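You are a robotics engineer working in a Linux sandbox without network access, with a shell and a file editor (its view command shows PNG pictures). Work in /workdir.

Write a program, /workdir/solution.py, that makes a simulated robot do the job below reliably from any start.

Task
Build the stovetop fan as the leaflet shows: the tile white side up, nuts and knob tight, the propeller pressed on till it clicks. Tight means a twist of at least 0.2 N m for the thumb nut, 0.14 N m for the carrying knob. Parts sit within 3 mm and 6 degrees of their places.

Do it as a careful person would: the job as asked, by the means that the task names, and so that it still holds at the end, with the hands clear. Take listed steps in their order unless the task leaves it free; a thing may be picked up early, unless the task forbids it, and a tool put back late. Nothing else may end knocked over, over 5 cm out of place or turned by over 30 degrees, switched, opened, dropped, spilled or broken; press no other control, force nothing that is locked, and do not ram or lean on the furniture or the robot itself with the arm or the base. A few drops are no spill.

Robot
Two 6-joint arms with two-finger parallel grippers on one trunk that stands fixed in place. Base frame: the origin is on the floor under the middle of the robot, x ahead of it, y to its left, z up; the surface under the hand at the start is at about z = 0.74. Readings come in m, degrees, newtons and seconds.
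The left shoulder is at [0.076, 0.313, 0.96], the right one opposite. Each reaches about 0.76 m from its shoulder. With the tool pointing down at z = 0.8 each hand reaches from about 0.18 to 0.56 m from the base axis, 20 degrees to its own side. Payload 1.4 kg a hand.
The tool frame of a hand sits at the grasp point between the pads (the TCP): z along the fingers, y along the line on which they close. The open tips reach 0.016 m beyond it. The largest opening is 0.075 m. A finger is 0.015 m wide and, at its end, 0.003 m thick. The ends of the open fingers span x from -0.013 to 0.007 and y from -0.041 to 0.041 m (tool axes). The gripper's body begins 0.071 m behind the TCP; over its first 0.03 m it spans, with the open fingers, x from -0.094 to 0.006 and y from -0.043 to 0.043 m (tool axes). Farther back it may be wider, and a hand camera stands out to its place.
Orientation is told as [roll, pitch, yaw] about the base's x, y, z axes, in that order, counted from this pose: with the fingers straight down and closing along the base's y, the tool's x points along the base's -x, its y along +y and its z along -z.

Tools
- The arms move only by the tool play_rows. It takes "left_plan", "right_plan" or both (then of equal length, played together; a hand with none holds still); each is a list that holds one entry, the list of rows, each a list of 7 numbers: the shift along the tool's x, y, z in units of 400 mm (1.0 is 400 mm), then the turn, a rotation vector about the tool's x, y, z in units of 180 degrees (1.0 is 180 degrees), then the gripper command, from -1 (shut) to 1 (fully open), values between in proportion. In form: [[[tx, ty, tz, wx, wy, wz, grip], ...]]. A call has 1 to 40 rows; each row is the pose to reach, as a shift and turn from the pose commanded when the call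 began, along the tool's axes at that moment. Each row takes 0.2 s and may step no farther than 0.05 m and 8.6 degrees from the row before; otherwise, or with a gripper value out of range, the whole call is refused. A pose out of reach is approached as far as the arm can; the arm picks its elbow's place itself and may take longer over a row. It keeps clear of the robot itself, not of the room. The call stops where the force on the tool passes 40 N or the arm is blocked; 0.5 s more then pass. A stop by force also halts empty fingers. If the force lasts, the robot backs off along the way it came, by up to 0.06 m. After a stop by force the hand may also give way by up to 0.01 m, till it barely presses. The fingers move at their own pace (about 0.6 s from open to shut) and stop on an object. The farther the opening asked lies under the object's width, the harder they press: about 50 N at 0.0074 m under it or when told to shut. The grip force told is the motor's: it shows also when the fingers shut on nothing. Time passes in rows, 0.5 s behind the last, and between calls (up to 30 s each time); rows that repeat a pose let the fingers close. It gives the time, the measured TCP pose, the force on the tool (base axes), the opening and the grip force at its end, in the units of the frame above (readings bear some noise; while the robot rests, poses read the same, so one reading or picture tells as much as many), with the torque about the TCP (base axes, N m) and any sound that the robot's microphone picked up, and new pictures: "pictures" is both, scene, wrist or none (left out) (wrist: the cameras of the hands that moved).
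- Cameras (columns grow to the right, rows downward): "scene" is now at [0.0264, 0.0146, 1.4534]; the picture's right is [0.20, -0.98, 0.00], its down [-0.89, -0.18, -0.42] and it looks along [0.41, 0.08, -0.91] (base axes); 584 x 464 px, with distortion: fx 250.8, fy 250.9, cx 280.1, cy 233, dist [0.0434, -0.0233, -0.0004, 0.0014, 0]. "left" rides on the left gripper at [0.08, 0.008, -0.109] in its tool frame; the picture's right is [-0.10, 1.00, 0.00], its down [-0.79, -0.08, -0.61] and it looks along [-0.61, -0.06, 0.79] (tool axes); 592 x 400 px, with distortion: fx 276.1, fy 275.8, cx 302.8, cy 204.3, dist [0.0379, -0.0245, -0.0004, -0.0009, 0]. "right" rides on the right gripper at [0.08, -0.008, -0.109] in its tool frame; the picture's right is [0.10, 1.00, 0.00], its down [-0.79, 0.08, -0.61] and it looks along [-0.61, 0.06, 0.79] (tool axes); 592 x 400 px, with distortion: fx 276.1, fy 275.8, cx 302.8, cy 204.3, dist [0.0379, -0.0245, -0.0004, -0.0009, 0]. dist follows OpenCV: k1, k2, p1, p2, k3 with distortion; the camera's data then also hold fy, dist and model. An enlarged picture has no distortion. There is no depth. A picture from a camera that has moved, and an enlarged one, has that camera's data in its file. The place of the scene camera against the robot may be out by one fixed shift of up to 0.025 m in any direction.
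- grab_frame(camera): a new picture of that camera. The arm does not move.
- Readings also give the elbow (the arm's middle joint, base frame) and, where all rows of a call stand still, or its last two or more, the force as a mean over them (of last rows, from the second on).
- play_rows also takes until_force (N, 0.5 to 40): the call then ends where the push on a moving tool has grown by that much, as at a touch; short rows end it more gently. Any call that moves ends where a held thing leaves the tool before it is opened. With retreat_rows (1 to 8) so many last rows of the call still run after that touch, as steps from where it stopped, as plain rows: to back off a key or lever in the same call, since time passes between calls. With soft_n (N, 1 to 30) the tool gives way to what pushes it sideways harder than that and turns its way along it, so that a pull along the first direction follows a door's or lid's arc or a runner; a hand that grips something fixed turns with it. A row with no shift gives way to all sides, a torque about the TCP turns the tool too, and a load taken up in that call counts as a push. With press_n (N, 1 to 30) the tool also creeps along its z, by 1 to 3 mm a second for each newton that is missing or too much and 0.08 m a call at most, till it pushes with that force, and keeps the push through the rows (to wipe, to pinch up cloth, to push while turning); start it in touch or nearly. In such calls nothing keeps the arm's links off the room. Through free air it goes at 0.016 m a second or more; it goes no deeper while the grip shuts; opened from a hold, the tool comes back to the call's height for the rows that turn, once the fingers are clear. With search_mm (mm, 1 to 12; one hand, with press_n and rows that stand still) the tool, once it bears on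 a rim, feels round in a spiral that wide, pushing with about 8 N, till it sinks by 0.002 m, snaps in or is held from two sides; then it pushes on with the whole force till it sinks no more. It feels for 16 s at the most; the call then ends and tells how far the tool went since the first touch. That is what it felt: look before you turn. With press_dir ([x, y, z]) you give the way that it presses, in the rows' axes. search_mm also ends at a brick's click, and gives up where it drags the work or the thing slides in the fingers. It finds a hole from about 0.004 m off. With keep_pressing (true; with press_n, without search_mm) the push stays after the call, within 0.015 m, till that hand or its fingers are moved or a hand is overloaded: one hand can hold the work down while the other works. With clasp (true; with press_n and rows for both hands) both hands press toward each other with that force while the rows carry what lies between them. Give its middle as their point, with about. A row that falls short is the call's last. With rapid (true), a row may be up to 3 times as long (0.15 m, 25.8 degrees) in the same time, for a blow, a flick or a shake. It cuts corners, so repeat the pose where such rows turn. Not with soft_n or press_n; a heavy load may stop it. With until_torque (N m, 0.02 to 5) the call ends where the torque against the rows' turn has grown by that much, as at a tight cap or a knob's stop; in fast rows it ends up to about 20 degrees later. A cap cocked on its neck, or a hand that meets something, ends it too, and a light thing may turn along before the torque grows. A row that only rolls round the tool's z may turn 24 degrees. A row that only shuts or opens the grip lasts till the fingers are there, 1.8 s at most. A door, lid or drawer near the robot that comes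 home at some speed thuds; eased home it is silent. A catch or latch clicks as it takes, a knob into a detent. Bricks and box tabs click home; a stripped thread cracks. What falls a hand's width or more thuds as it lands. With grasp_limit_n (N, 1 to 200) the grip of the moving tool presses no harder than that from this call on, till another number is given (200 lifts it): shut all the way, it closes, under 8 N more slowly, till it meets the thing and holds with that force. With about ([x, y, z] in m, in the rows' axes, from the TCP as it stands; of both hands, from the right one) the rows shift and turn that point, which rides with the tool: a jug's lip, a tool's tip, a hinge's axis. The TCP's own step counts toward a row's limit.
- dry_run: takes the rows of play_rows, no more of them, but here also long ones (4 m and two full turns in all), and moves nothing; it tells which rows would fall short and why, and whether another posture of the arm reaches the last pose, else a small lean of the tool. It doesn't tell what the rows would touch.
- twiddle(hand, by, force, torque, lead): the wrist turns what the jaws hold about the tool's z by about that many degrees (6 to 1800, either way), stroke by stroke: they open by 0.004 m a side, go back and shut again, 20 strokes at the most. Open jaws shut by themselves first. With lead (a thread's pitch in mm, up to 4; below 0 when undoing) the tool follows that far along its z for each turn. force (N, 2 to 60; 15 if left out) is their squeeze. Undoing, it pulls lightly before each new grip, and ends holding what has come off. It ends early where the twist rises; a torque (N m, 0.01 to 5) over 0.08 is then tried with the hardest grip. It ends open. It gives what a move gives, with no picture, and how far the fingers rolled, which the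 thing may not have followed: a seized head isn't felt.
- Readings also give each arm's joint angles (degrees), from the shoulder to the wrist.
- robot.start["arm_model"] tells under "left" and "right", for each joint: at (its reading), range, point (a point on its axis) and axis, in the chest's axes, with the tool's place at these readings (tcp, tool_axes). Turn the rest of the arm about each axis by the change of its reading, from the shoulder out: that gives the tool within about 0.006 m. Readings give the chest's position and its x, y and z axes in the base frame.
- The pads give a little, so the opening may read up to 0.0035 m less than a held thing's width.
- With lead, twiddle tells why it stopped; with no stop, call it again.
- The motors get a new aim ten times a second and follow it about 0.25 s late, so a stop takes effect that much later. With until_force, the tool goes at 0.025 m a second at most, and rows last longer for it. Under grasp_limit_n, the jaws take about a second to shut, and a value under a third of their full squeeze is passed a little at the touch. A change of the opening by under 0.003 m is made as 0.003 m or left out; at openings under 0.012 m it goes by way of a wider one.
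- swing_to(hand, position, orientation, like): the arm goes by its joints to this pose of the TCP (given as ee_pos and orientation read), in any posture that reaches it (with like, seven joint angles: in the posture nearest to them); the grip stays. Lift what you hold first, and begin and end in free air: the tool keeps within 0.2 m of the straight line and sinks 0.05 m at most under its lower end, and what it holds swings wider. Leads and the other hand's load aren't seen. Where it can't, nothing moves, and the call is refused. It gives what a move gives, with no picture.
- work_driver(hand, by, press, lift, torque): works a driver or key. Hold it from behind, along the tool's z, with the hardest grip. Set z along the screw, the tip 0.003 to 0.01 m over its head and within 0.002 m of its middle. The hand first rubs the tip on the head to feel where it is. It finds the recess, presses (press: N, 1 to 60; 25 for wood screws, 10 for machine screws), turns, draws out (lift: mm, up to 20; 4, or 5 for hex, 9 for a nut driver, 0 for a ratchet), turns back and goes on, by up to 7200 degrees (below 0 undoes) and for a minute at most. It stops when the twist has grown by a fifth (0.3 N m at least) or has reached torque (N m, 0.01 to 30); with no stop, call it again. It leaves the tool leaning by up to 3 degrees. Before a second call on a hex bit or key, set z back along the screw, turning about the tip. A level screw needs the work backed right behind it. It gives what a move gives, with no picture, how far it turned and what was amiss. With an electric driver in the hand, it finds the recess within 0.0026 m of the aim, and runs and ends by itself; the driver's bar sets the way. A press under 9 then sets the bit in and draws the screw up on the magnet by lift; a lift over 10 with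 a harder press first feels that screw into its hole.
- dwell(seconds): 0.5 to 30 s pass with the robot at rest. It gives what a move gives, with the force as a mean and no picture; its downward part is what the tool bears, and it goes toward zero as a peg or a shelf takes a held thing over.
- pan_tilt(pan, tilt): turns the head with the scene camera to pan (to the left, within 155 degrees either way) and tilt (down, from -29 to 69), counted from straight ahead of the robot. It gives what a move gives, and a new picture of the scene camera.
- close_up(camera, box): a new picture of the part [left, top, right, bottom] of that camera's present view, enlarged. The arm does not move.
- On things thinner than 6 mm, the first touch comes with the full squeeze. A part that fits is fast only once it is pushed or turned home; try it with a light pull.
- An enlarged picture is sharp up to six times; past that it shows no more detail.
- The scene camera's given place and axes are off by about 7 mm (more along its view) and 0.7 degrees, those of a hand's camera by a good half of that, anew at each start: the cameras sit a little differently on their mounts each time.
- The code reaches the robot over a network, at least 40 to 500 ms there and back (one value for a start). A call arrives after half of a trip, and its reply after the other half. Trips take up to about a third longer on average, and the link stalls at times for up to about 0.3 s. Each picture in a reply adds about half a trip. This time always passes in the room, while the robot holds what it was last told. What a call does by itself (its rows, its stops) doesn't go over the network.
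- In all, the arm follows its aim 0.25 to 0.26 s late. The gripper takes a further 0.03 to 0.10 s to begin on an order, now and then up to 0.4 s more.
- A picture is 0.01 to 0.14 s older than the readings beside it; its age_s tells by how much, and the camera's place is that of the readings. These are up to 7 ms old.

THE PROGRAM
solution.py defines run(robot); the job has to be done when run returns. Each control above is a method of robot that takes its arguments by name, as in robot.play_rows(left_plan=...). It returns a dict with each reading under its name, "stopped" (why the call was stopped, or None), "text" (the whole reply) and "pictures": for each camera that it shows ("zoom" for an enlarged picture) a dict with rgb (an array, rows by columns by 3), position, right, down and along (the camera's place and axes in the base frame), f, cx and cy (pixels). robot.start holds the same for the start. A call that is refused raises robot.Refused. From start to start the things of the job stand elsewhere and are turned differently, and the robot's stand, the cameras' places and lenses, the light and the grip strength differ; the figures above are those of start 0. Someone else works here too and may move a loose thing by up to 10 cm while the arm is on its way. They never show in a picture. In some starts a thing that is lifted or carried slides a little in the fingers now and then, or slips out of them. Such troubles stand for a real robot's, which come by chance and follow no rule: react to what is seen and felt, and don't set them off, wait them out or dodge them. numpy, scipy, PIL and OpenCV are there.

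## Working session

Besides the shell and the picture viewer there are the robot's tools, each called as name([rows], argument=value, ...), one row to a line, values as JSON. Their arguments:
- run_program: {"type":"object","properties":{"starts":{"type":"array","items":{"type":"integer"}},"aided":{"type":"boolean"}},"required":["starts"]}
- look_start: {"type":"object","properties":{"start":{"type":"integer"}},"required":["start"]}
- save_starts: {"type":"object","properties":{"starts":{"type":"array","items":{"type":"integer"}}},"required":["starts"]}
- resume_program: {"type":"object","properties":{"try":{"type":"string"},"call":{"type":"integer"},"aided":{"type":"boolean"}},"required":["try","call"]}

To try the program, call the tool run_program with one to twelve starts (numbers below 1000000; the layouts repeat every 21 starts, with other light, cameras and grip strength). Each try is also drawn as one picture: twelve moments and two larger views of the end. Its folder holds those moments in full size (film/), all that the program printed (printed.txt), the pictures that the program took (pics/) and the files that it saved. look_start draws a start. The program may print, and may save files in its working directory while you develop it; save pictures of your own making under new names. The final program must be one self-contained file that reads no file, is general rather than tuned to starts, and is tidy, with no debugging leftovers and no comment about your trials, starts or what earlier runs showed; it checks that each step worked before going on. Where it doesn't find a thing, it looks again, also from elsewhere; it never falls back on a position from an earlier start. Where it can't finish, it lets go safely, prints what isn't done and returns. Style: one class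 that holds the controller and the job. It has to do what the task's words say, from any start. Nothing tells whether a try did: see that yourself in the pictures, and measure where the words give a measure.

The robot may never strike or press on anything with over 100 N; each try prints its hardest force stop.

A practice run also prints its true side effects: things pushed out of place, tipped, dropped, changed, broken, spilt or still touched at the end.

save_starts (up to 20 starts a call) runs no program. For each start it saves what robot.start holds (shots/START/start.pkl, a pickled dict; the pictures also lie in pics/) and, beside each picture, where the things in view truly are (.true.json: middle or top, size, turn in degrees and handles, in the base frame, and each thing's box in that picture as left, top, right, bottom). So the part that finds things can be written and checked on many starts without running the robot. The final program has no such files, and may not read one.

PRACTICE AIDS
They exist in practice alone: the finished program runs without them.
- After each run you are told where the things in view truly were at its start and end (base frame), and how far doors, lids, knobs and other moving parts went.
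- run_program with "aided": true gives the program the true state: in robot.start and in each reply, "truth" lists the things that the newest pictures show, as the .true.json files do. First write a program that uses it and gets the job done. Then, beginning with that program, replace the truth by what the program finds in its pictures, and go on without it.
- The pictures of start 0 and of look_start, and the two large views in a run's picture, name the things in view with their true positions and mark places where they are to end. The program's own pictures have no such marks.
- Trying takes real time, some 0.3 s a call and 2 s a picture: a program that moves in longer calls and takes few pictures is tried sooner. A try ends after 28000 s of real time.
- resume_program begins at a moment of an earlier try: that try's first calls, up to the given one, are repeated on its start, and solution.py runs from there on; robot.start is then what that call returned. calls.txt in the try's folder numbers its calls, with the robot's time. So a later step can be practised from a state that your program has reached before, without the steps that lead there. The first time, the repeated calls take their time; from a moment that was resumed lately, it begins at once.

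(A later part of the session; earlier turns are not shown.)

```bash
cd /workdir && cat src/k_motion.py src/l_looking.py
```

```text
SEEN = .45    # the share of a part's edges that must be found
SITES = {"right": standing(300, 70, -15), "left": standing(300, -70, 195)}    # the fan is built facing one arm
SPOTS = np.array([(x, y) for x in range(260, 541, 40) for y in range(-480, 481, 40)
                  if 270 < np.hypot(x - 60, abs(y) - 300) < 545], float)    # where parts may be put down
DOUBTS = np.r_[np.tile([1.5, 1.5, 1.5, 2.5, 2.5, 4], 2), 15, 15, 15, .5, .5, .5]
RESTS = [(x * sign, y, 8) for x, y in ((42, -60), (50, 40), (24, 42)) for sign in (1, -1)]    # where to press on the foot
TILTS = (0, 10, 20, 30, 35, 40, 45, 50, 55)


class Setback(Exception):
    """A move or a look did not work out."""


class FanBuilder:
    """Holds the controller and the job."""

    def __init__(self, robot):
        self.robot = robot
        self.random = np.random.default_rng(0)
        self.arms = {side: SimpleNamespace(side=side, offsets=np.zeros(6), opening=OPEN, load=None,
                                           sag=np.zeros(6), moves=np.full(6, 2)) for side in SIDES}
        self.note(robot.start)
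        self.cameras = {name: make_picture(raw) for name, raw in robot.start["pictures"].items()}
        for side, arm in self.arms.items():
            arm.aim = arm.q
            arm.mount = arm.told_mount = inv(read_pose(robot.start, side)) @ self.cameras[side]["pose"]
        self.head_error, self.head_doubt = np.eye(4), 20
        self.views, self.places = [], []
        self.parts = [SimpleNamespace(name=name, kind=kind, shape=kind.shape, pose=None, hand=None, fitted=False)
                      for name, kind in KINDS.items() for _ in range(2 if name in ("spacer", "nut") else 1)]
        self.foot = self.parts[0]
        self.clutter = [np.array([[0, 0, 1, -TABLE - 120]])]

    # ------------------------------------------------------------ moving

    def call(self, tool, **arguments):
        reply = getattr(self.robot, tool)(**arguments)
        self.note(reply)
        return reply

    def note(self, reply):
        for side, arm in self.arms.items():
            if side + "_ee_pos" in reply:
                arm.q = inverse(side, read_pose(reply, side))
                arm.width = reply[side + "_width"] * 1000
                arm.force, arm.torque = np.array(reply[side + "_ft_force"]), np.array(reply[side + "_wrist_torque"])

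    def tool(self, arm, q=None):
        """Where the tool truly is at these joint readings."""
        q = arm.q if q is None else q
        return forward(arm.side, q + arm.offsets)

    def joints(self, arm, pose):
        """The joint readings at which the tool is truly at this pose."""
        return inverse(arm.side, pose) - arm.offsets

    def rows(self, arm, aims, openings):
        back = inv(forward(arm.side, arm.aim))
        return [[*map(float, to_twist(back @ forward(arm.side, aim)) / np.repeat([400, 180], 3)), opening / OPEN * 2 - 1]
                for aim, opening in zip(aims, openings)]

    def send(self, arm, aims, openings=None, **options):
        """Commands these joint angles, one set a row. Gives the reason if the arm was stopped."""
        openings = [arm.opening] * len(aims) if openings is None else openings
        for k in range(0, len(aims), 40):
            plan = {arm.side + "_plan": [self.rows(arm, aims[k:k + 40], openings[k:k + 40])]}
            reply = self.call("play_rows", **plan, **options)
            arm.aim, arm.opening = aims[k:k + 40][-1], openings[k:k + 40][-1]
            if any("out of reach" in name for name in reply):
                self.anchor(arm)
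                return "out of reach"
            if reply["stopped"]:
                arm.aim = arm.q
                return reply["stopped"]
        return None

    def lead(self, arm, path, pace, last=None, aim=None, extra=lambda q: 0):
        """The aims that take the joints along a path in spite of their friction and sag."""
        def steps(a, b, share):
            twist = to_twist(inv(forward(arm.side, a)) @ forward(arm.side, b))
            size = max(np.linalg.norm(twist[:3]) / 40, np.linalg.norm(twist[3:]) / 7, np.abs(b - a).max() / 6)
            return int(size / share) + 1

        last, aims = (arm.q, [arm.aim]) if last is None else (last, [aim])
        for q in path:
            ahead = PLAY * np.sign(q - last) * (np.abs(q - last) > .02) - arm.sag + extra(q)
            for aim in within_limits(np.linspace(last, q, steps(last, q, pace) + 1)[1:] + ahead):
                aims += list(np.linspace(aims[-1], aim, steps(aims[-1], aim, 1) + 1)[1:])
            last = q
        return aims[1:]

    def follow(self, arm, path, pace=.7, free=True):
        """Moves along a path of joint angles. What a move in free air ends off tells the sag."""
        before, aims = [arm.q, *path][-2], self.lead(arm, path, pace)
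        if self.send(arm, aims + [aims[-1]] * 2 + [within_limits(path[-1] - arm.sag)]):
            raise Setback(f"the {arm.side} arm was stopped")
        moved = (np.abs(path[-1] - before) > .2) & free & (joint_margin(path[-1]) > 2) & (path[-1][2] > 55)
        arm.moves = arm.moves + moved
        arm.sag = np.clip(arm.sag + (arm.q - path[-1]) * moved / np.clip(arm.moves, 1, 4), -3.5, 3.5)

    def line(self, arm, start, goal):
        twist = to_twist(inv(start) @ goal)
        count = int(max(np.linalg.norm(twist[:3]) / 15, np.linalg.norm(twist[3:]) / 8)) + 1
        return [self.joints(arm, blend(start, goal, (k + 1) / count)) for k in range(count)]

    def slide(self, arm, goal, pace=.4, free=True):
        """Moves the tool along a straight line."""
        self.follow(arm, self.line(arm, self.tool(arm), goal), pace, free)

    def nudge(self, arm, goal, point, weights, free=True):
        """A small correction with those joints that do more good than their scatter does harm. The
        weights tell how much shifts and turns at that point of the tool matter, in the base's axes."""
        now = self.tool(arm) @ shift(*point)
        axes = weights @ np.kron(np.eye(2), now[:3, :3])
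        error = axes @ to_twist(inv(now) @ goal @ shift(*point))
        effect = axes @ jacobian(arm.side, arm.q + arm.offsets, point)
        choices = []
        for used in list(map(np.array, itertools.product((False, True), repeat=6)))[1:]:
            step = np.linalg.lstsq(effect * used, error, rcond=None)[0] * used
            choices.append((np.sum((error - effect @ step) ** 2) + np.sum((effect * used * SCATTER) ** 2), step))
        self.follow(arm, [arm.q + min(choices, key=lambda choice: choice[0])[1]], .4, free)

    def bearing(self, arm, q, force, point):
        """How far beyond these joint angles the arm must aim to push with that force at a point of its tool."""
        levers = jacobian(arm.side, q + arm.offsets, point)[:3].T * 180 / np.pi / 1000
        return levers @ (force @ self.tool(arm, q)[:3, :3]) / STIFFNESS

    def grip(self, arm, opening):
        self.send(arm, [arm.aim], [opening])

    def obstacles(self, without=(), margin=0, arm=None):
        """The table and, grown by the margin, what stands on it; for an arm, also the other hand."""
        solids = [*TRUNK["solids"], *self.clutter]
        for part in self.parts:
            if part.pose is not None and part.hand is None and not any(part is other for other in without):
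                solids += [planes @ inv(part.pose) for planes in part.shape["solids"]]
        if arm is not None:
            solids += moved(gripper_shape(self.other(arm).width), self.tool(self.other(arm)))["solids"]
        return pack([TABLE_TOP] + [planes - [0, 0, 0, margin] for planes in solids])

    def other(self, arm):
        return self.arms["left" if arm.side == "right" else "right"]

    def balls(self, arm):
        balls = gripper_balls(max(arm.width, arm.opening))
        return balls if arm.load is None else np.r_[balls, part_balls(arm.load.shape, arm.load.in_hand)]

    def room(self, arm, q, balls, obstacles):
        return clearance(arm_balls(arm.side, q + arm.offsets, balls), obstacles)

    def route(self, arm, start, goal):
        """Joint angles by way of which the arm gets from start to goal without touching anything."""
        balls, obstacles = self.balls(arm), self.obstacles(arm=arm)
        ends = [self.room(arm, q, balls, obstacles) - 2 for q in (start, goal)]

        def is_free(path, spare):
            for a, b in zip(path, path[1:]):
                for q in np.linspace(a, b, int(np.abs(b - a).max() / 2.5) + 2):
                    needed = min(spare, *(room + spare / 50 * np.abs(q - end).max()
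                                          for room, end in zip(ends, (start, goal))))
                    if joint_margin(q) < -3 or self.room(arm, q, balls, obstacles) < needed:
                        return False
            return True

        for attempt in range(300):
            vias = []
            for end in (start, goal):
                up, back = self.random.random(2) * min(250, 6 * attempt)
                tool = forward(arm.side, end)
                inward = unit((shoulder(arm.side) - tool[:3, 3]) * [1, 1, 0])
                vias.append(np.clip(inverse(arm.side, shift(*Z * up + inward * back / 2) @ tool), LOWEST, HIGHEST))
            if attempt > 60 and attempt % 2:
                vias.insert(1, np.clip(np.mean(vias, 0) + self.random.normal(0, 20, 6), LOWEST, HIGHEST))
            if is_free([start, *vias, goal], np.interp(attempt, (80, 250), (22, 5))):
                return [*vias, goal] if attempt else [goal]
        raise Setback(f"the {arm.side} arm finds no free way")

    def travel(self, arm, goal):
        self.follow(arm, self.route(arm, arm.q, self.joints(arm, goal)), .5 if arm.load else .8)

    def anchor(self, arm):
        """In free air: commands the present pose anew, so that the command is known again."""
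        pose = forward(arm.side, arm.q)
        orientation = Rotation.from_matrix((pose @ DOWN)[:3, :3]).as_euler("xyz", degrees=True)
        arm.aim = arm.q
        try:
            self.call("swing_to", hand=arm.side, position=list(pose[:3, 3] / 1000), orientation=list(orientation))
        except self.robot.Refused:
            pass

    def park(self, arm):
        sign = SIDES[arm.side]
        goal = shift(170, 490 * sign, 950) @ pointing(60 * sign, 10)
        if np.abs(self.joints(arm, goal) - arm.q).max() > 8:
            self.travel(arm, goal)
    # ------------------------------------------------------------ looking

    def camera(self, name):
        """That camera's whole view as it is now, without a new picture."""
        if name == "scene":
            return dict(self.cameras[name], pose=self.cameras[name]["pose"] @ self.head_error)
        return dict(self.cameras[name], pose=self.tool(self.arms[name]) @ self.arms[name].mount)

    def zoom(self, name, points, margin):
        """An enlarged picture of these points and of a margin round them."""
        view = self.camera(name)
        pixels, depth = project(view, points)
        size, spare = view["size"], (margin * view["f"] / depth)[:, None]
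        low, high = np.clip((pixels - spare).min(0), 0, size), np.clip((pixels + spare).max(0), 0, size)
        half = size * np.clip(np.max((high - low) / size), 1 / 6, .98) / 2
        middle = np.clip((low + high) / 2, half, size - half)
        reply = self.call("close_up", camera=name, box=[int(v) for v in (*(middle - half), *(middle + half))])
        picture = make_picture(reply["pictures"]["zoom"])
        if name in self.arms:
            self.arms[name].q = inverse(name, picture["pose"] @ inv(self.arms[name].told_mount))
        return dict(picture, pose=self.camera(name)["pose"])

    def blockers(self, without=()):
        """The solids that may hide something."""
        solids = TRUNK["solids"][:1]
        for arm in self.arms.values():
            solids += moved(gripper_shape(arm.width), self.tool(arm))["solids"][:-1]
        for part in self.parts:
            if part.pose is not None and not any(part is other for other in without):
                pose = part.pose if part.hand is None else self.tool(part.hand) @ part.in_hand
                solids += [planes @ inv(pose) for planes in part.shape["solids"]]
        return solids

    def find_mount(self, arm):
        """Finds where the hand's camera truly sits from the outline of the fingers."""
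        for azimuth in (0, -30, 30):
            self.travel(arm, shift(200, 300 * SIDES[arm.side], 950) @ pointing(azimuth, 10))
            self.grip(arm, 50)
            outline, tool = finger_outline(arm.width), self.tool(arm)
            picture = self.zoom(arm.side, apply(tool, outline["point"]), 10)
            guesses = [tool @ shift(*arm.mount[:3, 2] * depth) for depth in range(-18, 19, 6)]
            pose, quality = search_pose(outline, guesses, [picture], leeway([8, 8, 8, .15, .15, .15]), reach=12)
            if quality > .6:
                arm.mount = inv(pose) @ picture["pose"]
                return
        raise Setback(f"the {arm.side} camera does not show the fingers")

    def viewpoint(self, arm, point, swing, tilt, nearest):
        """A free pose from which the hand's camera looks at the point, or None."""
        balls, obstacles = self.balls(arm), self.obstacles(arm=arm)
        azimuth = heading(point - shoulder(arm.side)) + swing
        for distance, more in itertools.product(np.arange(nearest, 420, 30), (0, 10, 20, 30)):
            pose = shift(*point) @ pointing(azimuth, tilt + more) @ shift(*-apply(arm.mount, [0, 0, distance]))
            q = self.joints(arm, pose)
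            if joint_margin(q) > 2 and self.room(arm, q, balls, obstacles) > 30:
                return pose
        return None

    def survey(self):
        """Parks the arms and finds the loose parts and the leaflet with the scene camera."""
        for arm in self.arms.values():
            self.park(arm)
        corners = [[[x + dx, y + dy, TABLE] for dx in (0, 340) for dy in (0, 320)]
                   for x in (200, 540) for y in range(-640, 640, 320)]
        chart = table_map([self.zoom("scene", np.array(points), 8) for points in corners])
        eye = self.camera("scene")["pose"][:3, 3]
        allowed = cv2.fillConvexPoly(np.zeros(chart.shape[:2], np.uint8), largest_patch(chart[..., 0] < .1), 1)
        sheet = largest_patch((chart[..., 0] > .12) & (chart[..., 2] > .2) & (allowed > 0))
        self.clutter = []
        if cv2.contourArea(sheet) > 100 ** 2:
            cv2.fillConvexPoly(allowed, sheet, 0)
            self.clutter = leaflet_solids(MAP_CORNER - sheet[:, ::-1])
        allowed = cv2.erode(allowed, np.ones((9, 9)))
        for part in self.parts:
            part.pose = part.pose if part.fitted else None
        for part in self.parts:
            if not part.fitted:
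                part.pose = self.spot(part, chart, allowed, eye)
            if part.pose is not None:
                outline = cv2.convexHull(map_pixels(apply(part.pose, part.shape["point"]), eye))
                cover = cv2.fillConvexPoly(np.zeros_like(allowed), outline, 1)
                allowed[cv2.dilate(cover, np.ones((7, 7))) > 0] = 0

    def spot(self, part, chart, allowed, eye):
        """Tries the likeliest patches of the map for the part: gives its pose, or None."""
        kind, best = part.kind, (.42, None)
        for point, _ in colour_spots(chart, allowed, kind.colour, kind.spread, kind.size, 4):
            point = eye + (point - eye) * (TABLE + kind.middle[2] - eye[2]) / (point[2] - eye[2])
            picture = self.zoom("scene", point[None], kind.size + 20)
            guesses = [shift(*point) @ turn(Z, yaw) @ shift(*-kind.middle)
                       for yaw in np.arange(0, max(kind.period, 1), 8 if kind.size > 50 else 12)]
            pose, quality = search_pose(part.shape, guesses, [picture], leeway([50, 50, self.head_doubt, .5, .5, 10]),
                                        self.blockers([part]), reach=8 + kind.size / 4, tries=8, level=TABLE)
            best = max(best, (quality, pose), key=lambda fit: fit[0])
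            if quality > .66:
                break
        return best[1]

    def sight(self, part, name, reach, stiffness=None):
        """Looks at a standing part and notes its pose. Gives the picture if the part showed in it."""
        picture = self.zoom(name, apply(part.pose, part.shape["point"]), reach + 3)
        stiffness = leeway([30, 30, 2.5, .7, .7, 10 if part.kind.period else .01]) if stiffness is None else stiffness
        yaws = np.linspace(-1, 1, 2 * int(reach / 8) + 1) * reach / 3 if part.kind.period and reach >= 8 else [0]
        guesses = [part.pose @ turn(Z, yaw) for yaw in yaws]
        pose, quality = search_pose(part.shape, guesses, [picture], stiffness, self.blockers([part]), reach, 5,
                                    part.pose[2, 3])
        if quality < SEEN:
            return None
        part.pose = pose
        return picture

    def find_front(self, block):
        """Only its pocket tells the block's front from its back: looks for that till it is sure."""
        arms = sorted(self.arms.values(), key=lambda arm: np.linalg.norm(block.pose[:3, 3] - shoulder(arm.side)))
        evidence = 0
        for arm, swing in itertools.product(arms, (0, -40, 40)):
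            tool = self.viewpoint(arm, apply(block.pose, block.kind.middle), swing, 10, 200)
            if tool is not None and abs(evidence) < 8:
                self.park(self.other(arm))
                self.travel(arm, tool)
                picture = self.sight(block, arm.side, 22)
                if picture is None:
                    raise Setback("the block is not where it was")
                for sign, yaw in ((1, 0), (-1, 180)):
                    evidence += sign * pocket_evidence(block.shape, block.pose @ turn(Z, yaw), picture, self.blockers([block]))
        block.pose = block.pose @ turn(Z, 180 * (evidence < 0))

    def calibrate(self):
        """Looks at the foot with all cameras, and works out by how much the joint readings and the
        scene camera's given pose are off."""
        foot, place = self.foot, len(self.places)
        free = leeway([50, 50, 50, 5, 5, 10])
        if self.sight(foot, "scene", 15, leeway([50, 50, 50, 1, 1, 10])):
            self.views.append((place, None, self.cameras["scene"]["pose"], inv(self.camera("scene")["pose"]) @ foot.pose))
        self.places.append(foot.pose[:, :])
        self.adjust()
        for arm in self.arms.values():
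            seen = 0
            for swing, tilt in ((0, 0), (-40, 0), (40, 0), (0, 25), (-30, 20), (30, 20)):
                pose = self.viewpoint(arm, apply(foot.pose, foot.kind.middle), swing, tilt, 240)
                if pose is None or seen >= (2 if place else 4):
                    continue
                self.travel(arm, pose)
                if self.sight(foot, arm.side, 12 if seen or place else 45, free):
                    self.views.append((place, arm, arm.q, inv(self.camera(arm.side)["pose"]) @ foot.pose))
                    self.adjust()
                    seen += 1
            self.park(arm)

    def adjust(self):
        """Fits the joints' offsets, the scene camera's error and the foot's places to all views."""
        def unpack(values):
            self.arms["left"].offsets, self.arms["right"].offsets = values[:6], values[6:12]
            self.head_error = from_twist(values[12:18])
            return [standing(*place) for place in values[18:].reshape(-1, 3)]

        def misfit(values):
            places, misses = unpack(values), [values[:18] / DOUBTS]
            for place, arm, reading, seen in self.views:
                camera = reading @ self.head_error if arm is None else self.tool(arm, reading) @ arm.mount
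                spread = [1.5, 1.5, 4, 1, 1, .4] if arm is None else [1, 1, 1, .35, .35, .3]
                misses.append(to_twist(inv(places[place]) @ camera @ seen) / spread)
            return np.concatenate(misses)

        guess = np.r_[np.zeros(18), np.ravel([[*pose[:2, 3], heading(pose[:3, 0])] for pose in self.places])]
        self.places = unpack(least_squares(misfit, guess, loss="soft_l1", f_scale=2).x)
        self.foot.pose, self.head_doubt = self.places[-1], 4
```

```bash
cd /workdir && cat src/m_handling.py src/n_fitting.py
```

```text
    # ------------------------------------------------------------ picking up and putting down

    def efforts(self, part, pose, ways, spare, opening):
        """For those ways to grip the part that have room at this pose, how awkward they are."""
        on_fan = [self.foot] if pose[2, 3] > TABLE + 4 else []
        obstacles, balls, rated = self.obstacles([part, *on_fan], 7), gripper_balls(opening), {}
        near = pack([planes for shape, place in [(part.shape, pose), *[(fan.shape, fan.pose) for fan in on_fan]]
                     for planes in moved(shape, place)["solids"]])
        for way in ways:
            arm, hold = self.arms[way.side], pose @ grasp(part.kind, way)
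            q = self.joints(arm, hold)
            margin = joint_margin(q)
            if margin > spare and joint_margin(self.joints(arm, backed(hold))) > 1:
                placed = arm_balls(arm.side, q + arm.offsets, balls)
                if clearance(placed, obstacles) > 1.5 and clearance(placed, near) > 1.5:
                    rated[way] = abs(way.tilt) + 2 * max(0, 20 - margin) + abs(q[5]) / 8 + abs(q[4] - 90) / 8
        return rated

    def usable(self, part, pose, ways, spare=4, choice=25, opening=None):
        """Those ways to grip the part that have room at this pose, the easiest first."""
        rated = self.efforts(part, pose, ways, spare, opening or part.kind.opening)
        return [way for way in sorted(rated, key=rated.get) if rated[way] < min(rated.values()) + choice]

    def ways(self, part, tilts=TILTS, sides=SIDES):
        return [Way(side, azimuth, tilt) for side in sides for azimuth in part.kind.azimuths for tilt in tilts]

    def in_site(self, part, pose):
        """Whether the part would be in the way of the fan, or of the hand in front of it."""
        x, y, _ = apply(inv(SITES[self.front.side]) @ pose, part.shape["point"][::8]).T
        return bool(np.any((np.abs(x) < 100) & (y > -230) & (y < 95)))

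    def is_vacant(self, part, pose):
        """Whether the part can stand at this pose, clear of the other parts and of the building site."""
        points = apply(pose, part.shape["point"][::8])[:, :2]
        if part is not self.foot and self.in_site(part, pose):
            return False
        others = [apply(other.pose, other.shape["point"][::8])[:, :2] for other in self.parts
                  if other is not part and other.pose is not None and other.hand is None]
        return all(cdist(points, other).min() > 35 for other in others)

    def plan_hop(self, part, is_goal, ways=None):
        """A way to grip the part and a place to put it, from which it can be gripped as wanted, or at
        least more easily than now."""
        for spare in (4, 0):
            ways = ways or self.usable(part, resting(part.pose), self.ways(part), spare)
        ways = [way for side in SIDES for way in [way for way in ways if way.side == side][:4]]
        spots = sorted(SPOTS, key=lambda spot: np.linalg.norm(spot - part.pose[:2, 3]))
        best = (-np.inf, None, None)
        for spot, way in itertools.product(spots, ways):
            outward = heading(spot - shoulder(way.side)[:2]) - way.azimuth
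            for swing in (0, -20, 20, -40, 40, -60, 60, -80, 80):
                pose = standing(*spot, outward + swing)
                if self.is_vacant(part, pose) and self.usable(part, pose, [way], 8):
                    if is_goal(pose):
                        return way, pose
                    score = self.random.random() * 30 - np.linalg.norm(spot - [400, 0]) / 5 + abs(swing) / 4
                    best = max(best, (score, way, pose), key=lambda choice: choice[0])
        if best[1] is None:
            raise Setback(f"no hand can take the {part.name}")
        return best[1:]

    def fetch(self, part, wanted):
        """Gets the part into a hand in one of the wanted ways, with regrips on the table as needed."""
        if part.pose is None:
            raise Setback(f"the {part.name} is not to be seen")
        if part.name == "block":
            self.find_front(part)
        for _ in range(5):
            ways = self.usable(part, resting(part.pose), wanted, 8)
            if ways:
                self.pick(part, ways[0])
                return ways[0]
            way, pose = self.plan_hop(part, lambda pose: self.usable(part, pose, wanted, 14))
            self.pick(part, way)
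            self.put(part, pose)
        raise Setback(f"the {part.name} does not come to lie as needed")

    def pick(self, part, way):
        arm, kind = self.arms[way.side], part.kind
        hold = grasp(kind, way)
        self.park(self.other(arm))
        self.grip(arm, kind.opening)
        self.travel(arm, shift(z=15) @ backed(part.pose @ hold))
        if not self.sight(part, arm.side, 22):
            raise Setback(f"the {part.name} is not where it was")
        self.slide(arm, backed(upright(part.pose) @ hold))
        if not self.sight(part, arm.side, 6):
            raise Setback(f"the {part.name} has gone")
        self.slide(arm, upright(part.pose) @ hold, free=False)
        for attempt in range(8):
            if not self.sight(part, arm.side, 3):
                raise Setback(f"the {part.name} is not between the fingers")
            goal = upright(part.pose) @ hold
            miss = (apply(goal, kind.pad) - apply(self.tool(arm), kind.pad)) * [1, 1, 2]
            if np.linalg.norm(miss) < 1.8 + attempt / 5 + kind.size / 100:
                break
            self.nudge(arm, goal, kind.pad, np.diag([1, 1, 2, .7, .7, .7]), False)
        self.grip(arm, 0)
        part.in_hand, part.hold = centred(inv(self.tool(arm)) @ upright(part.pose), hold), hold
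        part.hand, part.way, part.clarity, arm.load = arm, way, .8, part
        self.inspect(arm)
        arm.bare_sag, arm.moves = arm.sag, np.full(6, 0 if kind.size > 50 else 2)
        self.slide(arm, shift(z=40) @ self.tool(arm) @ shift(z=-10))
        self.inspect(arm)

    def inspect(self, arm, picture=None):
        """Checks that the hand holds its part, and finds how it sits between the fingers."""
        part = arm.load
        if not -5 < arm.width - part.kind.width < 2.5:
            raise Setback(f"the fingers do not hold the {part.name}")
        picture = picture or self.zoom(arm.side, apply(self.tool(arm) @ part.in_hand, part.shape["point"]), 6)
        pad = self.tool(arm) @ shift(*part.kind.pad)
        pose, expected = self.tool(arm) @ part.in_hand, self.tool(arm) @ centred(part.in_hand, part.hold)
        known = ([picture], leeway([4, .4, 4, .7, 4, 1], inv(pose) @ pad), self.blockers([part]))
        found, quality = fit_pose(part.shape, pose, *known, 1, expected)
        if quality < part.clarity - .1:
            guesses = [pad @ turn(Y, angle) @ inv(pad) @ pose for angle in range(-20, 21, 5)]
            other, merit = max(fit_pose(part.shape, pose, *known, 3, expected), search_pose(part.shape, guesses, *known),
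                               key=lambda fit: fit[1])
            if merit > quality + .04:
                found, quality = other, merit
        if quality < SEEN:
            raise Setback(f"the {part.name} does not show between the fingers")
        part.in_hand, part.clarity = inv(self.tool(arm)) @ found, quality

    def put(self, part, pose):
        """Stands the held part on the table."""
        arm = part.hand
        self.travel(arm, shift(z=30) @ pose @ inv(part.in_hand))
        self.inspect(arm)
        self.slide(arm, shift(z=6) @ pose @ inv(part.in_hand))
        self.slide(arm, shift(z=-4) @ pose @ inv(part.in_hand), .1, False)
        self.release(arm, part.kind.opening)
        part.pose = upright(part.pose, TABLE)
        self.withdraw(arm)
        if not self.sight(part, arm.side, 10):
            raise Setback(f"the {part.name} does not stand where it was put")

    def release(self, arm, opening):
        part = arm.load
        part.pose, part.hand, arm.load = self.tool(arm) @ part.in_hand, None, None
        arm.sag = arm.bare_sag
        self.send(arm, [arm.q - arm.sag] * 2)
        self.grip(arm, opening)

    def withdraw(self, arm):
        self.slide(arm, backed(self.tool(arm)))

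    def choose_roles(self):
        """The fan will face that arm for which the foot needs no regrip, and which has its parts nearer."""
        def bother(side):
            wanted = self.usable(self.foot, SITES[side], self.ways(self.foot), 8, 100)
            across = [part.pose[1, 3] * SIDES[side] < 0 for part in self.parts
                      if part.name in ("thermometer", "motor", "propeller") and part.pose is not None]
            return sum(across) + 4 * (not self.usable(self.foot, self.foot.pose, wanted, 8))

        self.front = self.arms[min(SIDES, key=bother)]
        self.rear = self.other(self.front)

    def set_up_foot(self):
        """Clears the building site and stands the foot on it."""
        site = SITES[self.front.side]
        for part in self.parts[1:]:
            if part.pose is not None and self.in_site(part, part.pose):
                way, pose = self.plan_hop(part, lambda pose: True)
                self.pick(part, way)
                self.put(part, pose)
        self.fetch(self.foot, self.usable(self.foot, site, self.ways(self.foot), 8, 100))
        self.put(self.foot, site)
        self.foot.fitted = True
    # ------------------------------------------------------------ fitting parts to the fan

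    def look_at_fan(self, arm, point, reach=4, margin=36):
        """Finds the fan with the hand's camera, most exactly round this point of it."""
        fan = self.foot
        pictures = [self.zoom(arm.side, apply(fan.pose, fan.shape["point"]), reach + 3),
                    self.zoom(arm.side, apply(fan.pose, [point]), margin)]
        stiffness, blockers = leeway([20, 20, 5, 1, 1, 5]), self.blockers([fan])
        pose, quality = fit_pose(fan.shape, fan.pose, pictures, stiffness, blockers, min(reach, 4), upright(fan.pose))
        if quality < SEEN or reach > 4:
            guesses = [upright(fan.pose) @ turn(Z, yaw) for yaw in range(-9, 10, 3)]
            pose, quality = search_pose(fan.shape, guesses, pictures, stiffness, blockers, 20)
        if quality < SEEN:
            raise Setback("the fan does not show")
        fan.pose = pose
        return pictures[1]

    def watch(self, arm, seat, reach=4):
        """Looks at the fan and at the held part. Gives the part's pose as seen from its seat."""
        part = arm.load
        point = apply(inv(self.foot.pose) @ self.tool(arm) @ part.in_hand, part.kind.middle * [1, 1, 0])
        if part.name == "block":
            self.inspect(arm)
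            self.watch_across(arm, point, reach)
        else:
            picture = self.look_at_fan(arm, point, reach)
            self.inspect(arm, picture if part.kind.size < 50 else None)
        return inv(self.foot.pose @ seat) @ self.tool(arm) @ part.in_hand

    def post(self, viewer, point):
        """Sets a hand's camera where it sees the fan round this point from the side."""
        for swing, tilt in itertools.product((0, -20, 20), (30, 20, 10)):
            tool = self.viewpoint(viewer, apply(self.foot.pose, point), swing, tilt, 260)
            if tool is not None:
                self.travel(viewer, tool)
                self.look_at_fan(viewer, point, 15)
                viewer.fan = self.foot.pose
                return
        raise Setback(f"the {viewer.side} camera finds no place to watch from")

    def watch_across(self, arm, point, reach):
        """The held part hides the fan from its own hand, so the other hand's camera looks at both."""
        fan, part, viewer = self.foot, arm.load, self.other(arm)
        held = self.tool(arm) @ part.in_hand
        guess, fan.pose = inv(fan.pose) @ held, viewer.fan
        known = ([self.look_at_fan(viewer, point, 2, 85)], leeway([8, 8, 8, 2, 2, 2]), self.blockers([part]))
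        viewer.fan = fan.pose
        pose, quality = fit_pose(part.shape, fan.pose @ guess, *known)
        if quality < SEEN + .15 or reach > 4:
            pose, quality = search_pose(part.shape, [fan.pose @ guess], *known, 15)
        if quality < SEEN:
            raise Setback(f"the {part.name} does not show over the fan")
        fan.pose = held @ inv(pose) @ fan.pose

    def hand_for(self, arm, seat):
        """The tool's pose that has the held part at this place on the fan; a round part keeps its turn."""
        part, goal = arm.load, self.foot.pose @ seat
        yaw = heading((inv(goal) @ self.tool(arm) @ part.in_hand)[:3, 0])
        return goal @ turn(Z, yaw - wrap(yaw, part.kind.period or 1e-3)) @ inv(part.in_hand)

    def stroke(self, arm):
        """How the held part's underside moves for a degree of the shoulder, which alone lowers it most surely."""
        point = arm.load.in_hand[:3, 3]
        return self.tool(arm)[:3, :3] @ jacobian(arm.side, arm.q + arm.offsets, point)[:3, 1]

    def line_up(self, arm, entry, exact):
        """Brings the held part just over the entry, so that a stroke of the shoulder takes it in."""
        for attempt in range(16):
            self.watch(arm, entry)
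            slope = self.stroke(arm) / self.stroke(arm)[2]
            goal, point = shift(*slope * 4) @ self.hand_for(arm, entry), arm.load.in_hand[:3, 3]
            weights = np.diag([1, 1, .2, .5, .5, arm.load.kind.size / 100 if arm.load.kind.period else .05])
            weights[:2, 2] = -slope[:2]
            now = self.tool(arm) @ shift(*point)
            error = weights @ np.kron(np.eye(2), now[:3, :3]) @ to_twist(inv(now) @ goal @ shift(*point))
            if np.hypot(*error[:2]) < exact * (1 + attempt / 10) and np.abs(error[2:]).max() < .55 + attempt / 30:
                return
            self.nudge(arm, goal, point, weights)
        raise Setback(f"the {arm.load.name} does not come to rest over its place")

    def descend(self, arm, entry, depth, exact):
        """Lines the held part up over the entry and lowers it by the shoulder. Gives how deep it got."""
        self.slide(arm, shift(z=8) @ self.hand_for(arm, entry))
        self.line_up(arm, entry, exact)
        height = (inv(self.foot.pose @ entry) @ self.tool(arm) @ arm.load.in_hand)[2, 3]
        self.follow(arm, [arm.q + np.eye(6)[1] * (height + depth + 4) / -self.stroke(arm)[2]], .1, False)
        return -self.watch(arm, entry)[2, 3]

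    def enter(self, arm, seat, rise, depth, exact):
        """Lowers the held part till it is that deep in what guides it to its seat."""
        entry = seat @ shift(z=rise)
        for aside in (0, 0, 1, -1, 0, 2, -2, 0):
            sight = inv(self.foot.pose)[:3, :3] @ self.camera(arm.side)["pose"][:3, 2]
            if self.descend(arm, shift(*unit(sight * [1, 1, 0]) * aside * 2 * exact) @ entry, depth, exact) > .6 * depth:
                return
        raise Setback(f"the {arm.load.name} does not go in")

    def lean_in(self, part, seat, rise, tilts, nook=None):
        """For a seat that fits too closely for a straight drop: the part goes in with its near edge or
        corner first, is drawn into the nook there, and is then laid flat."""
        arm, half = self.bring(part, seat, rise, tilts), part.kind.width / 2
        nook = np.sign(apply(inv(self.foot.pose), shoulder(arm.side))) * [1, 1, 0] if nook is None else nook

        def cocked(off, up, angle=4.5):
            return seat @ shift(*nook * (half - off) + Z * up) @ turn(unit(np.cross(Z, nook)), angle) @ shift(*-nook * half)

        self.descend(arm, cocked(2.5, rise), rise, .9)
        for pull in range(4, 9):
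            before = self.watch(arm, seat)[:3, 3] * nook
            self.slide(arm, self.hand_for(arm, cocked(-pull, -1)), .15, False)
            after = self.watch(arm, seat)[:3, 3] * nook
            if after[:2].min() > -.5 and np.max(after - before) < .5:
                break
        self.slide(arm, self.hand_for(arm, cocked(-2, -1, 0)), .2, False)
        self.release(arm, part.kind.width + 10)
        self.withdraw(arm)
        return arm

    def is_in_view(self, part, seat, eye):
        """Whether the fan leaves most of a part at this place in sight."""
        points = apply(seat, part.shape["point"][::4])
        return hidden(points, apply(inv(self.foot.pose), eye), self.foot.shape["solids"], -.5).mean() < .3

    def bring(self, part, seat, rise, tilts, sides=SIDES):
        """Fetches the part and holds it over its seat, in a way that has room there and lets the camera see it."""
        entry = seat @ shift(z=rise + 4)
        ways = [way for way in self.ways(part, tilts, sides) if self.is_in_view(
            part, entry, (self.foot.pose @ entry @ grasp(part.kind, way) @ self.arms[way.side].mount)[:3, 3])]
        wanted = {way._replace(azimuth=(way.azimuth - yaw) % 360): yaw
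                  for way in self.usable(part, self.foot.pose @ seat, ways, 6, opening=part.kind.width + 8)[::-1]
                  for yaw in range(0, 360, part.kind.period or part.kind.azimuths.step)}
        way = self.fetch(part, list(wanted))
        arm = part.hand
        self.travel(arm, self.foot.pose @ seat @ shift(z=rise + 25) @ turn(Z, wanted[way]) @ inv(part.in_hand))
        if part.name == "block":
            self.post(self.other(arm), apply(entry, [0, 0, 10]))
        self.watch(arm, seat, 15)
        return arm

    def insert(self, part, seat, rise, tilts, exact):
        arm = self.bring(part, seat, rise, tilts)
        self.enter(arm, seat, rise, min(rise, 5), exact)
        for _ in range(4):
            if self.watch(arm, seat)[2, 3] < 1:
                break
            self.slide(arm, shift(z=-2) @ self.hand_for(arm, seat), .15, False)
        self.release(arm, part.kind.width + 10)
        self.withdraw(arm)
        if part.name == "block":
            self.park(arm)
            arm = self.other(arm)
            self.foot.pose = arm.fan
        return arm

    def measure(self, arm, part, seat):
        """The pose of a part on the fan as seen from its seat, from two sides."""
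        fan, point, views = self.foot, apply(seat, part.kind.middle), []
        for viewer, swing, tilt in [(arm, None, None), *itertools.product((arm, self.other(arm)), (0, -50, 50), (30, 10))]:
            tool = self.tool(arm) if swing is None else self.viewpoint(viewer, apply(fan.pose, point), swing, tilt, 170)
            if tool is None or not self.is_in_view(part, seat, (tool @ viewer.mount)[:3, 3]):
                continue
            eye = apply(inv(fan.pose) @ tool, viewer.mount[:3, 3])
            if any(angle_between(eye - point, view["pose"][:3, 3] - point) < 35 for view in views):
                continue
            if swing is not None:
                self.travel(viewer, tool)
            picture = self.look_at_fan(viewer, point, 4 if swing is None else 15, part.kind.size / 2 + 16)
            views.append(dict(picture, pose=inv(fan.pose) @ picture["pose"]))
            if len(views) == 2:
                break
        pose, quality = fit_pose(part.shape, seat, views, leeway([3, 3, 3, 3, 3, 3]), fan.shape["solids"])
        if quality < SEEN:
            raise Setback(f"the {part.name} does not show in its place")
        return inv(seat) @ pose

    def confirm(self, arm, part, seat):
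        """Checks that the part sits in its place, and counts it to the fan from now on."""
        fan = self.foot
        yaw = heading((inv(fan.pose @ seat) @ part.pose)[:3, 0])
        seat = seat @ turn(Z, yaw - wrap(yaw, part.kind.period or 1e-3))
        error = to_twist(self.measure(arm, part, seat))
        part.pose = fan.pose @ seat @ from_twist(error)
        if np.linalg.norm(error[:3]) > 2.5 or np.hypot(*error[3:5]) > 4:
            raise Setback(f"the {part.name} does not sit in its place")
        fan.shape = union(fan.shape, moved(part.shape, seat @ standing(*error[[0, 1, 5]], 0)))
        self.parts = [other for other in self.parts if other is not part]
```

```bash
cd /workdir && cat src/o_screwing.py src/p_job.py devlib.py dev_a.py dev_nut.py dev_c.py mk.sh lg ed.py off.py
```

```text
    # ------------------------------------------------------------ nuts and knob

    def sweep(self, arm, part, seat):
        """The tool's poses on the fan along the longest stroke in which it has room to turn the part on."""
        best = []
        for tilt in (0, 10):
            ways = [Way(arm.side, azimuth % 360, tilt) for azimuth in range(720, 0, -5)]
            free = self.efforts(part, self.foot.pose @ seat, set(ways), 3, part.kind.width + 8)
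            for _, run in itertools.groupby(ways, lambda way: way in free and free[way] - tilt < 30):
                run = list(run)
                if run[0] in free and free[run[0]] - tilt < 30:
                    best = max(best, run[max(0, len(run) // 2 - 12):][:25], key=len)
        if len(best) < 5:
            raise Setback(f"there is no room to turn the {part.name}")
        return [seat @ grasp(part.kind, way) for way in best]

    def steady(self, arm, sweep):
        """Presses the foot to the table with shut fingers, clear of the other hand's sweep."""
        fan, other, balls, best = self.foot, self.other(arm), gripper_balls(0), (0, None)
        swept = np.concatenate([arm_balls(other.side, inverse(other.side, fan.pose @ tool), gripper_balls(40))
                                for tool in [*sweep[::4], sweep[-1]]])
        obstacles, near = self.obstacles([fan]), pack(moved(fan.shape, fan.pose)["solids"][1:])
        for spot, azimuth, tilt, roll in itertools.product(RESTS, range(0, 360, 15), (45, 50, 55), (0, -25, 25)):
            tool = shift(*spot) @ pointing(azimuth, tilt) @ turn(Z, roll) @ shift(*-TIP)
            q = self.joints(arm, fan.pose @ tool)
            if joint_margin(q) > 12:
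                placed = arm_balls(arm.side, q + arm.offsets, balls)
                room = min(clearance(placed, near), 2 * clearance(placed, obstacles), 15) - abs(q[4] - 90) / 20
                if room > best[0] and gap(placed, swept) > 20:
                    best = room, tool
        if best[1] is None:
            raise Setback("there is no room to hold the foot")
        self.grip(arm, 0)
        self.travel(arm, fan.pose @ shift(z=15) @ best[1] @ shift(z=-15))
        self.look_at_fan(arm, apply(best[1], TIP), 15)
        self.slide(arm, shift(z=5) @ fan.pose @ best[1])
        self.look_at_fan(arm, apply(best[1], TIP))
        self.slide(arm, shift(z=-3) @ fan.pose @ best[1], .1, False)
        self.send(arm, np.linspace(arm.aim, self.push(arm, arm.q, -10 * Z, TIP), 10)[1:])

    def relax(self, arm):
        self.send(arm, np.linspace(arm.aim, arm.q - arm.sag, 10)[1:])
        self.withdraw(arm)

    def twist(self, arm):
        """The torque with which the tool turns something on."""
        return -arm.torque @ self.tool(arm)[:3, 2]

    def run_down(self, arm, part, sweep):
        """Turns the part, stroke by stroke, till it stops and slips in a light grip."""
        wide, light = part.kind.width + 8, part.kind.width - 2.5
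        for stroke in range(800 // len(sweep)):
            path = [self.joints(arm, self.foot.pose @ tool) for tool in sweep]
            back = self.lead(arm, path[::-1], 1)
            forth = self.lead(arm, path[1:], 1, path[0], back[-1])
            aims = [arm.aim, *back, back[-1], back[-1], *forth]
            if self.send(arm, aims, [wide] * (len(back) + 2) + [light] * (len(forth) + 1)):
                raise Setback(f"the {arm.side} arm was stopped")
            yield stroke
    # ------------------------------------------------------------ the job

    def choose(self, name):
        """The loose part of that name that lies on the fan already, or else nearest to it."""
        return min((part for part in self.parts if part.name == name),
                   key=lambda part: np.inf if part.pose is None else np.linalg.norm((part.pose - self.foot.pose)[:2, 3]))

    def free_hands(self):
        """Puts down what the hands hold, and draws them back."""
        for arm in self.arms.values():
            part = arm.load
            if part is not None and arm.width < part.kind.width - 5:
                part.pose, part.hand, arm.load = None, None, None
            if arm.load is None:
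                self.send(arm, np.linspace(arm.aim, arm.q - arm.sag, 10)[1:])
                self.grip(arm, min(OPEN, arm.width + 8))
                self.withdraw(arm)
        for arm in self.arms.values():
            if arm.load is not None:
                self.slide(arm, shift(z=35) @ self.tool(arm))
                self.put(arm.load, self.plan_hop(arm.load, lambda pose: True, [arm.load.way])[1])

    def attempt(self, task):
        """Does a task; after a setback, frees the hands, looks round and tries again."""
        for attempt in range(6):
            try:
                if attempt:
                    self.free_hands()
                    self.survey()
                return task()
            except Setback as setback:
                print(f"setback: {setback}")
        raise Setback("it did not work in six attempts")
import pickle,os
np.set_printoptions(precision=2,suppress=True,linewidth=200)
def truth_pose(t):
    n=t['name'].split()[-1]; c=np.array(t['centre'])*1000
    return standing(c[0],c[1],t['yaw'])@shift(*{'foot':(0,18.5,0),'block':(0,3.5,0),'motor':(0,21.5,0)}.get(n,(0,0,0)))
def small(p): return {k:(np.clip(np.rint(v),0,255).astype(np.uint8) if k=='image' else v) for k,v in p.items() if isinstance(k,str)}
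def draw(pic,shape,pose,blockers=(),g=.7,a=None):
    if a is None: a=np.ascontiguousarray((255*(np.clip(pic['image'][:,:,::-1],0,255)/255.)**g).astype(np.uint8))
    e=visible_edges(shape,pose,pic,blockers)
    if len(e['index']):
      e['spread']=np.hypot(.6,.15*e['scale']);e['offset'],e['merit']=edge_candidates(pic,e,4);gap,tr=match_edges(e,e['pixel'],e['spread'])
      for u,t in zip(e['pixel'],tr): cv2.circle(a,tuple(np.rint(u*16).astype(int)),12,(0,255,0) if t>.4 else (0,0,255),-1,cv2.LINE_AA,4)
    return a
class Spy:
    """wraps the robot: counts calls, logs"""
    def __init__(s,robot,n=0): s._r=robot;s.n=n;s.start=robot.start;s.Refused=robot.Refused;s.t=0;s.truth=None;s.log=open('log.txt','w',buffering=1)
    def __getattr__(s,name):
        f=getattr(s._r,name)
        def g(**k):
            s.n+=1;r=f(**k);s.t=r.get('time',s.t);s.last=r
            if r.get('truth'): s.truth=r['truth']
            if r.get('stopped') or name in('twiddle',) or 'press_n' in k or r.get('sound') or r.get('sounds'): L(name,{a:b for a,b in k.items() if 'plan' not in a},'->',' | '.join(l for l in r['text'].split('\n') if not l.startswith(('left_','right_','chest','head','time','left joints','right joints')))[:600])
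            return r
        return g
SPY=None
def L(*a):
    print(f'[{SPY.n} {SPY.t:.0f}s]',*a,file=SPY.log)
_search,_fit=search_pose,fit_pose
def named(shape): return next((n for n,k in KINDS.items() if len(k.shape['point'])==len(shape['point']) and len(k.shape['solids'])==len(shape['solids'])),'fan' if len(shape['point'])>300 else 'fing')
DEPTH=[0];FITS=[]
def record(shape,pictures,blockers,pose,q,guess):
    d=to_twist(inv(guess)@pose);L(f'  fit {named(shape)} q={q:.2f} at',pose[:3,3],f'yaw {heading(pose[:3,0]):.1f} tilt {angle_between(pose[:3,2],Z):.1f} d',d)
    os.makedirs('fits',exist_ok=True)
    for i,p in enumerate(pictures): cv2.imwrite(f'fits/{SPY.n:04d}_{named(shape)}{i}.jpg',draw(p,shape,pose,blockers),[1,88])
    FITS.append(dict(n=SPY.n,name=named(shape),pose=pose,q=q,blockers=blockers,guess=guess,pics=[dict(small(p),image=cv2.imencode('.png',small(p)['image'])[1]) for p in pictures]))
def search_pose(shape,guesses,pictures,stiffness,blockers=(),*a,**k):
    DEPTH[0]+=1;pose,q=_search(shape,guesses,pictures,stiffness,blockers,*a,**k);DEPTH[0]-=1
    record(shape,pictures,blockers,pose,q,guesses[len(guesses)//2]);return pose,q
def fit_pose(shape,pose0,pictures,stiffness,blockers=(),*a,**k):
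    pose,q=_fit(shape,pose0,pictures,stiffness,blockers,*a,**k)
    if not DEPTH[0]: record(shape,pictures,blockers,pose,q,pose0)
    return pose,q
_follow=FanBuilder.follow
def follow(s,arm,path,*a,**k):
    q0=arm.q;r=_follow(s,arm,path,*a,**k);e=arm.q-path[-1]
    L(f'    mv {arm.side[0]} {arm.load.name if arm.load else ""} d',np.round(path[-1]-q0,1),'err',e,'mm',np.round((forward(arm.side,arm.q)-forward(arm.side,path[-1]))[:3,3],1),'F',arm.force,'sag',np.round(arm.sag,1));return r
FanBuilder.follow=follow
_watch=FanBuilder.watch
def watch(s,arm,seat,*a,**k):
    r=_watch(s,arm,seat,*a,**k);L('WATCH',arm.load.name,r[:3,3],'tilt',np.round(np.degrees(r[:2,2]),1),f'yaw {heading(r[:3,0]):.1f} w {arm.width:.1f} q {arm.load.clarity:.2f}');return r
FanBuilder.watch=watch
def part(b,name): return next(p for p in b.parts if p.name==name)
def begin(robot,ck=None):
    global SPY
    SPY=Spy(robot)
    if ck is None: return FanBuilder(SPY)
    b=FanBuilder.__new__(FanBuilder);d=pickle.load(open('/workdir/runs/'+ck,'rb'));SPY.n=d.pop('_n');b.__dict__.update(d);b.robot=SPY
    for p in b.parts:
        p.kind=KINDS[p.name]
        if hasattr(p,'way'): p.way=Way(*p.way)
        if p is not b.foot or len(b.parts)==11: p.shape=p.kind.shape
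    for a in b.arms.values():
        if not hasattr(a,'sag'): a.sag=np.zeros(6);a.moves=np.full(6,2)
    return b
def save(b,name):
    d={k:v for k,v in b.__dict__.items() if k!='robot'};d['_n']=SPY.n
    W=[(p,p.way) for p in b.parts if hasattr(p,'way')]
    for p,w in W: p.way=tuple(w)
    pickle.dump(d,open(f'{name}.pkl','wb'))
    for p,w in W: p.way=w
    L('checkpoint',name);print('ck',name,SPY.n,end='; ')
def guarded(f):
    def run(robot):
        import traceback
        try: f(robot)
        except Exception as e: L(traceback.format_exc());print('EXC',repr(e)[:200])
        pickle.dump(FITS,open('fits.pkl','wb'));pickle.dump(KD,open('kd.pkl','wb'))
    return run
def stereo(b,arms,t,guess,tag=''):
    pics=[];keep=b.foot.pose
    for a in arms:
        b.foot.pose=keep
        p=b.look_at_fan(a,guess[:3,3],15 if not hasattr(a,'seen') else 4);a.seen=1
        pics.append(dict(p,pose=keep@inv(b.foot.pose)@p['pose']))
    b.foot.pose=keep
    P,q=fit_pose(t.shape,keep@guess,pics,leeway([5,5,5,5,5,5]),b.blockers([t]),3)
    R=inv(keep)@P;L('STEREO',tag,R[:3,3],'tilt',np.round(np.degrees(R[:2,2]),1),f'yaw {heading(R[:3,0]):.1f} q {q:.2f}');return R
def snap(b,o,pt,r=22):
    pic=b.zoom(o.side,apply(b.foot.pose,[pt]),r);cv2.imwrite(f'side{SPY.n:04d}.png',(255*(pic['image'][::-1,::-1,::-1].clip(0,255)/255)**.7).astype(np.uint8))
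_send=FanBuilder.send;KD=[]
def send(s,arm,aims,*a,**k):
    r=_send(s,arm,aims,*a,**k);KD.append((SPY.n,arm.side,arm.aim,arm.q,arm.force,arm.torque,arm.load.name if arm.load else '',SPY.last.get(arm.side+'_grasp_force'),arm.width));return r
FanBuilder.send=send
_measure=FanBuilder.measure
def measure(s,arm,p,seat):
    r=_measure(s,arm,p,seat);L('MEASURE',p.name,to_twist(r));return r
FanBuilder.measure=measure
_pick=FanBuilder.pick
def pick(s,p,way):
    L('PICK',p.name,tuple(way),p.pose[:2,3]);return _pick(s,p,way)
FanBuilder.pick=pick
def print(*a,**k):
    import builtins
    if SPY and str(a[0]).startswith('setback'): L(*a)
    builtins.print(*a,**k)
@guarded
def run(robot):
    b=begin(robot)
    for arm in b.arms.values(): b.find_mount(arm)
    b.cameras['scene']=make_picture(b.call('pan_tilt',pan=0,tilt=55)['pictures']['scene'])
    b.survey();b.calibrate();b.survey()
    L([a.offsets for a in b.arms.values()],to_twist(b.head_error))
    for p in b.parts: L(p.name,None if p.pose is None else (p.pose[:3,3],round(heading(p.pose[:3,0]))))
    save(b,'cal')
def height(b,a,n,seat):
    fan=b.foot
    pic=b.look_at_fan(a,apply(seat,n.kind.middle))
    pose,q=fit_pose(n.shape,fan.pose@seat@shift(z=n.h),[pic],leeway([.1,.1,3,.1,.1,.1]),b.blockers([n]),2)
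    n.h=(inv(fan.pose@seat)@pose)[2,3];n.pose=pose;L(f'HEIGHT {n.h:.2f} q {q:.2f} fan',fan.pose[:3,3],round(heading(fan.pose[:3,0]),1))
@guarded
def run(robot):
    b=begin(robot,'037_start1/nut1.pkl');b.note(robot.start)
    f=b.front;r=b.rear
    seat=shift(60*SIDES[f.side],0,90.6)
    n=b.choose('nut')
    n.h=6
    sw=b.sweep(f,n,seat@shift(z=2))
    keep=b.foot.pose
    b.steady(r,sw);L('steady',r.force,r.aim-r.q);b.foot.pose=keep
    b.slide(f,b.foot.pose@shift(z=20)@sw[-1]);height(b,f,n,seat)
    save(b,'held')
    b.slide(f,b.foot.pose@sw[-1],.4,False);b.look_at_fan(f,seat[:3,3]);L('hand',to_twist(inv(b.foot.pose@sw[-1])@b.tool(f)))
    hi=0
    for k in b.run_down(f,n,sw):
        L('stroke',k,f'T {b.twist(f):.2f} w {f.width:.1f} g',SPY.last['right_grasp_force'],'F',f.force,'lag',f.aim-f.q,'holder',r.force)
        hi+=b.twist(f)>.19
        if k%8==7 or hi>=3:
            b.grip(f,n.kind.width+8);b.slide(f,b.foot.pose@shift(z=20)@sw[-1]);height(b,f,n,seat)
            b.slide(f,b.foot.pose@sw[-1],.4,False);b.look_at_fan(f,seat[:3,3]);L('hand',to_twist(inv(b.foot.pose@sw[-1])@b.tool(f)))
            if hi>=3 and n.h<1.5: break
            hi=0
    save(b,'down')
@guarded
def run(robot):
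    b=begin(robot,'040_start1/end.pkl');b.note(robot.start)
    r=b.rear;f=b.front
    n=b.choose('nut');seat=shift(-60,0,90.6);sw=b.sweep(f,n,seat@shift(z=2))
    def look():
        b.look_at_fan(f,seat[:3,3],4);return f"hand {to_twist(inv(b.foot.pose@sw[-1])@b.tool(f))} fan {b.foot.pose[:3,3]} {heading(b.foot.pose[:3,0]):.1f}"
    for F in (20,20,10,0,20):
        start=sw[-4]
        b.slide(f,b.foot.pose@start,.4,False);b.look_at_fan(f,seat[:3,3],4);b.nudge(f,b.foot.pose@start,n.kind.pad,np.diag([1,1,1,.5,.5,.2]),False)
        b.grip(f,0);L(look())
        q0=f.q.copy();tool=b.tool(f);extra=lambda q:b.bearing(f,q,-F*Z,n.kind.pad)
        res=b.send(f,list(np.linspace(f.aim,q0-f.sag+extra(q0),5)[1:]));L('pressed',F,res,f.force,f'{b.twist(f):.2f}')
        last=q0
        for k in range(1,11):
            q=b.joints(f,tool@turn(Z,1.2*k))
            res=b.send(f,b.lead(f,[q],1,last,f.aim,extra));last=q
            L(k,res,f'dq6 {(f.q-q0)[5]:.1f} T {b.twist(f):.2f}','F',f.force,'lag',f.aim-f.q,look() if k%2==0 else '',SPY.last.get('sound',''))
            if res: break
        b.send(f,list(np.linspace(f.aim,f.q-f.sag,5)[1:]));L('relaxed',f'T {b.twist(f):.2f}',f.force)
        b.grip(f,35);L(look())
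#!/bin/bash
cd /workdir; python3 - "$@" <<'P'
import sys,glob
parts=[open(f).read().rstrip('\n') for f in sorted(glob.glob('src/*.py'))]
out=''
for p in parts: out+=('' if not out else '\n\n' if p.startswith('    ') else '\n\n\n')+p
open('built.py','w').write(out+'\n')
for f in sys.argv[1:]: out+='\n\n\n'+open(f).read()
open('solution.py','w').write(out.rstrip('\n')+'\n')
P
#!/bin/bash
# lg RUN : log without fits and moves
grep -v "  fit\|  mv\|^    \|^  File" /workdir/runs/$1*/log.txt | cut -c1-${2:-170}
def sub(f,a,b,c=1):
    f=f if '.' in f else next(__import__('glob').iglob(f'src/{f}_*.py'))
    s=open(f).read(); assert a in s,(f,a); open(f,'w').write(s.replace(a,b) if c==0 else s.replace(a,b,c))
def setfn(f,name,new):
    """replace the def called name (method or function) by new text"""
    import re
    f=f if '.' in f else next(__import__('glob').iglob(f'src/{f}_*.py'))
    s=open(f).read();m=re.search(r'^( *)def '+name+r'\(',s,re.M);assert m,(f,name);ind=m.group(1)
    e=re.search(r'\n+(?= {0,%d}\S)'%len(ind),s[m.end():]);end=m.end()+e.start() if e else len(s.rstrip('\n'))
    new=new.strip('\n')
    open(f,'w').write(s[:m.start()]+new+s[end:] if new else s[:m.start()].rstrip('\n')+s[end:])
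import pickle
exec(open('built.py').read())
np.set_printoptions(precision=1,suppress=True,linewidth=200)
def state(ck):
    b=FanBuilder.__new__(FanBuilder);d=pickle.load(open('/workdir/runs/'+ck,'rb'));d.pop('_n');b.__dict__.update(d)
    for p in b.parts:
        p.kind=KINDS[p.name]
        if p is not b.foot: p.shape=p.kind.shape
    return b
```

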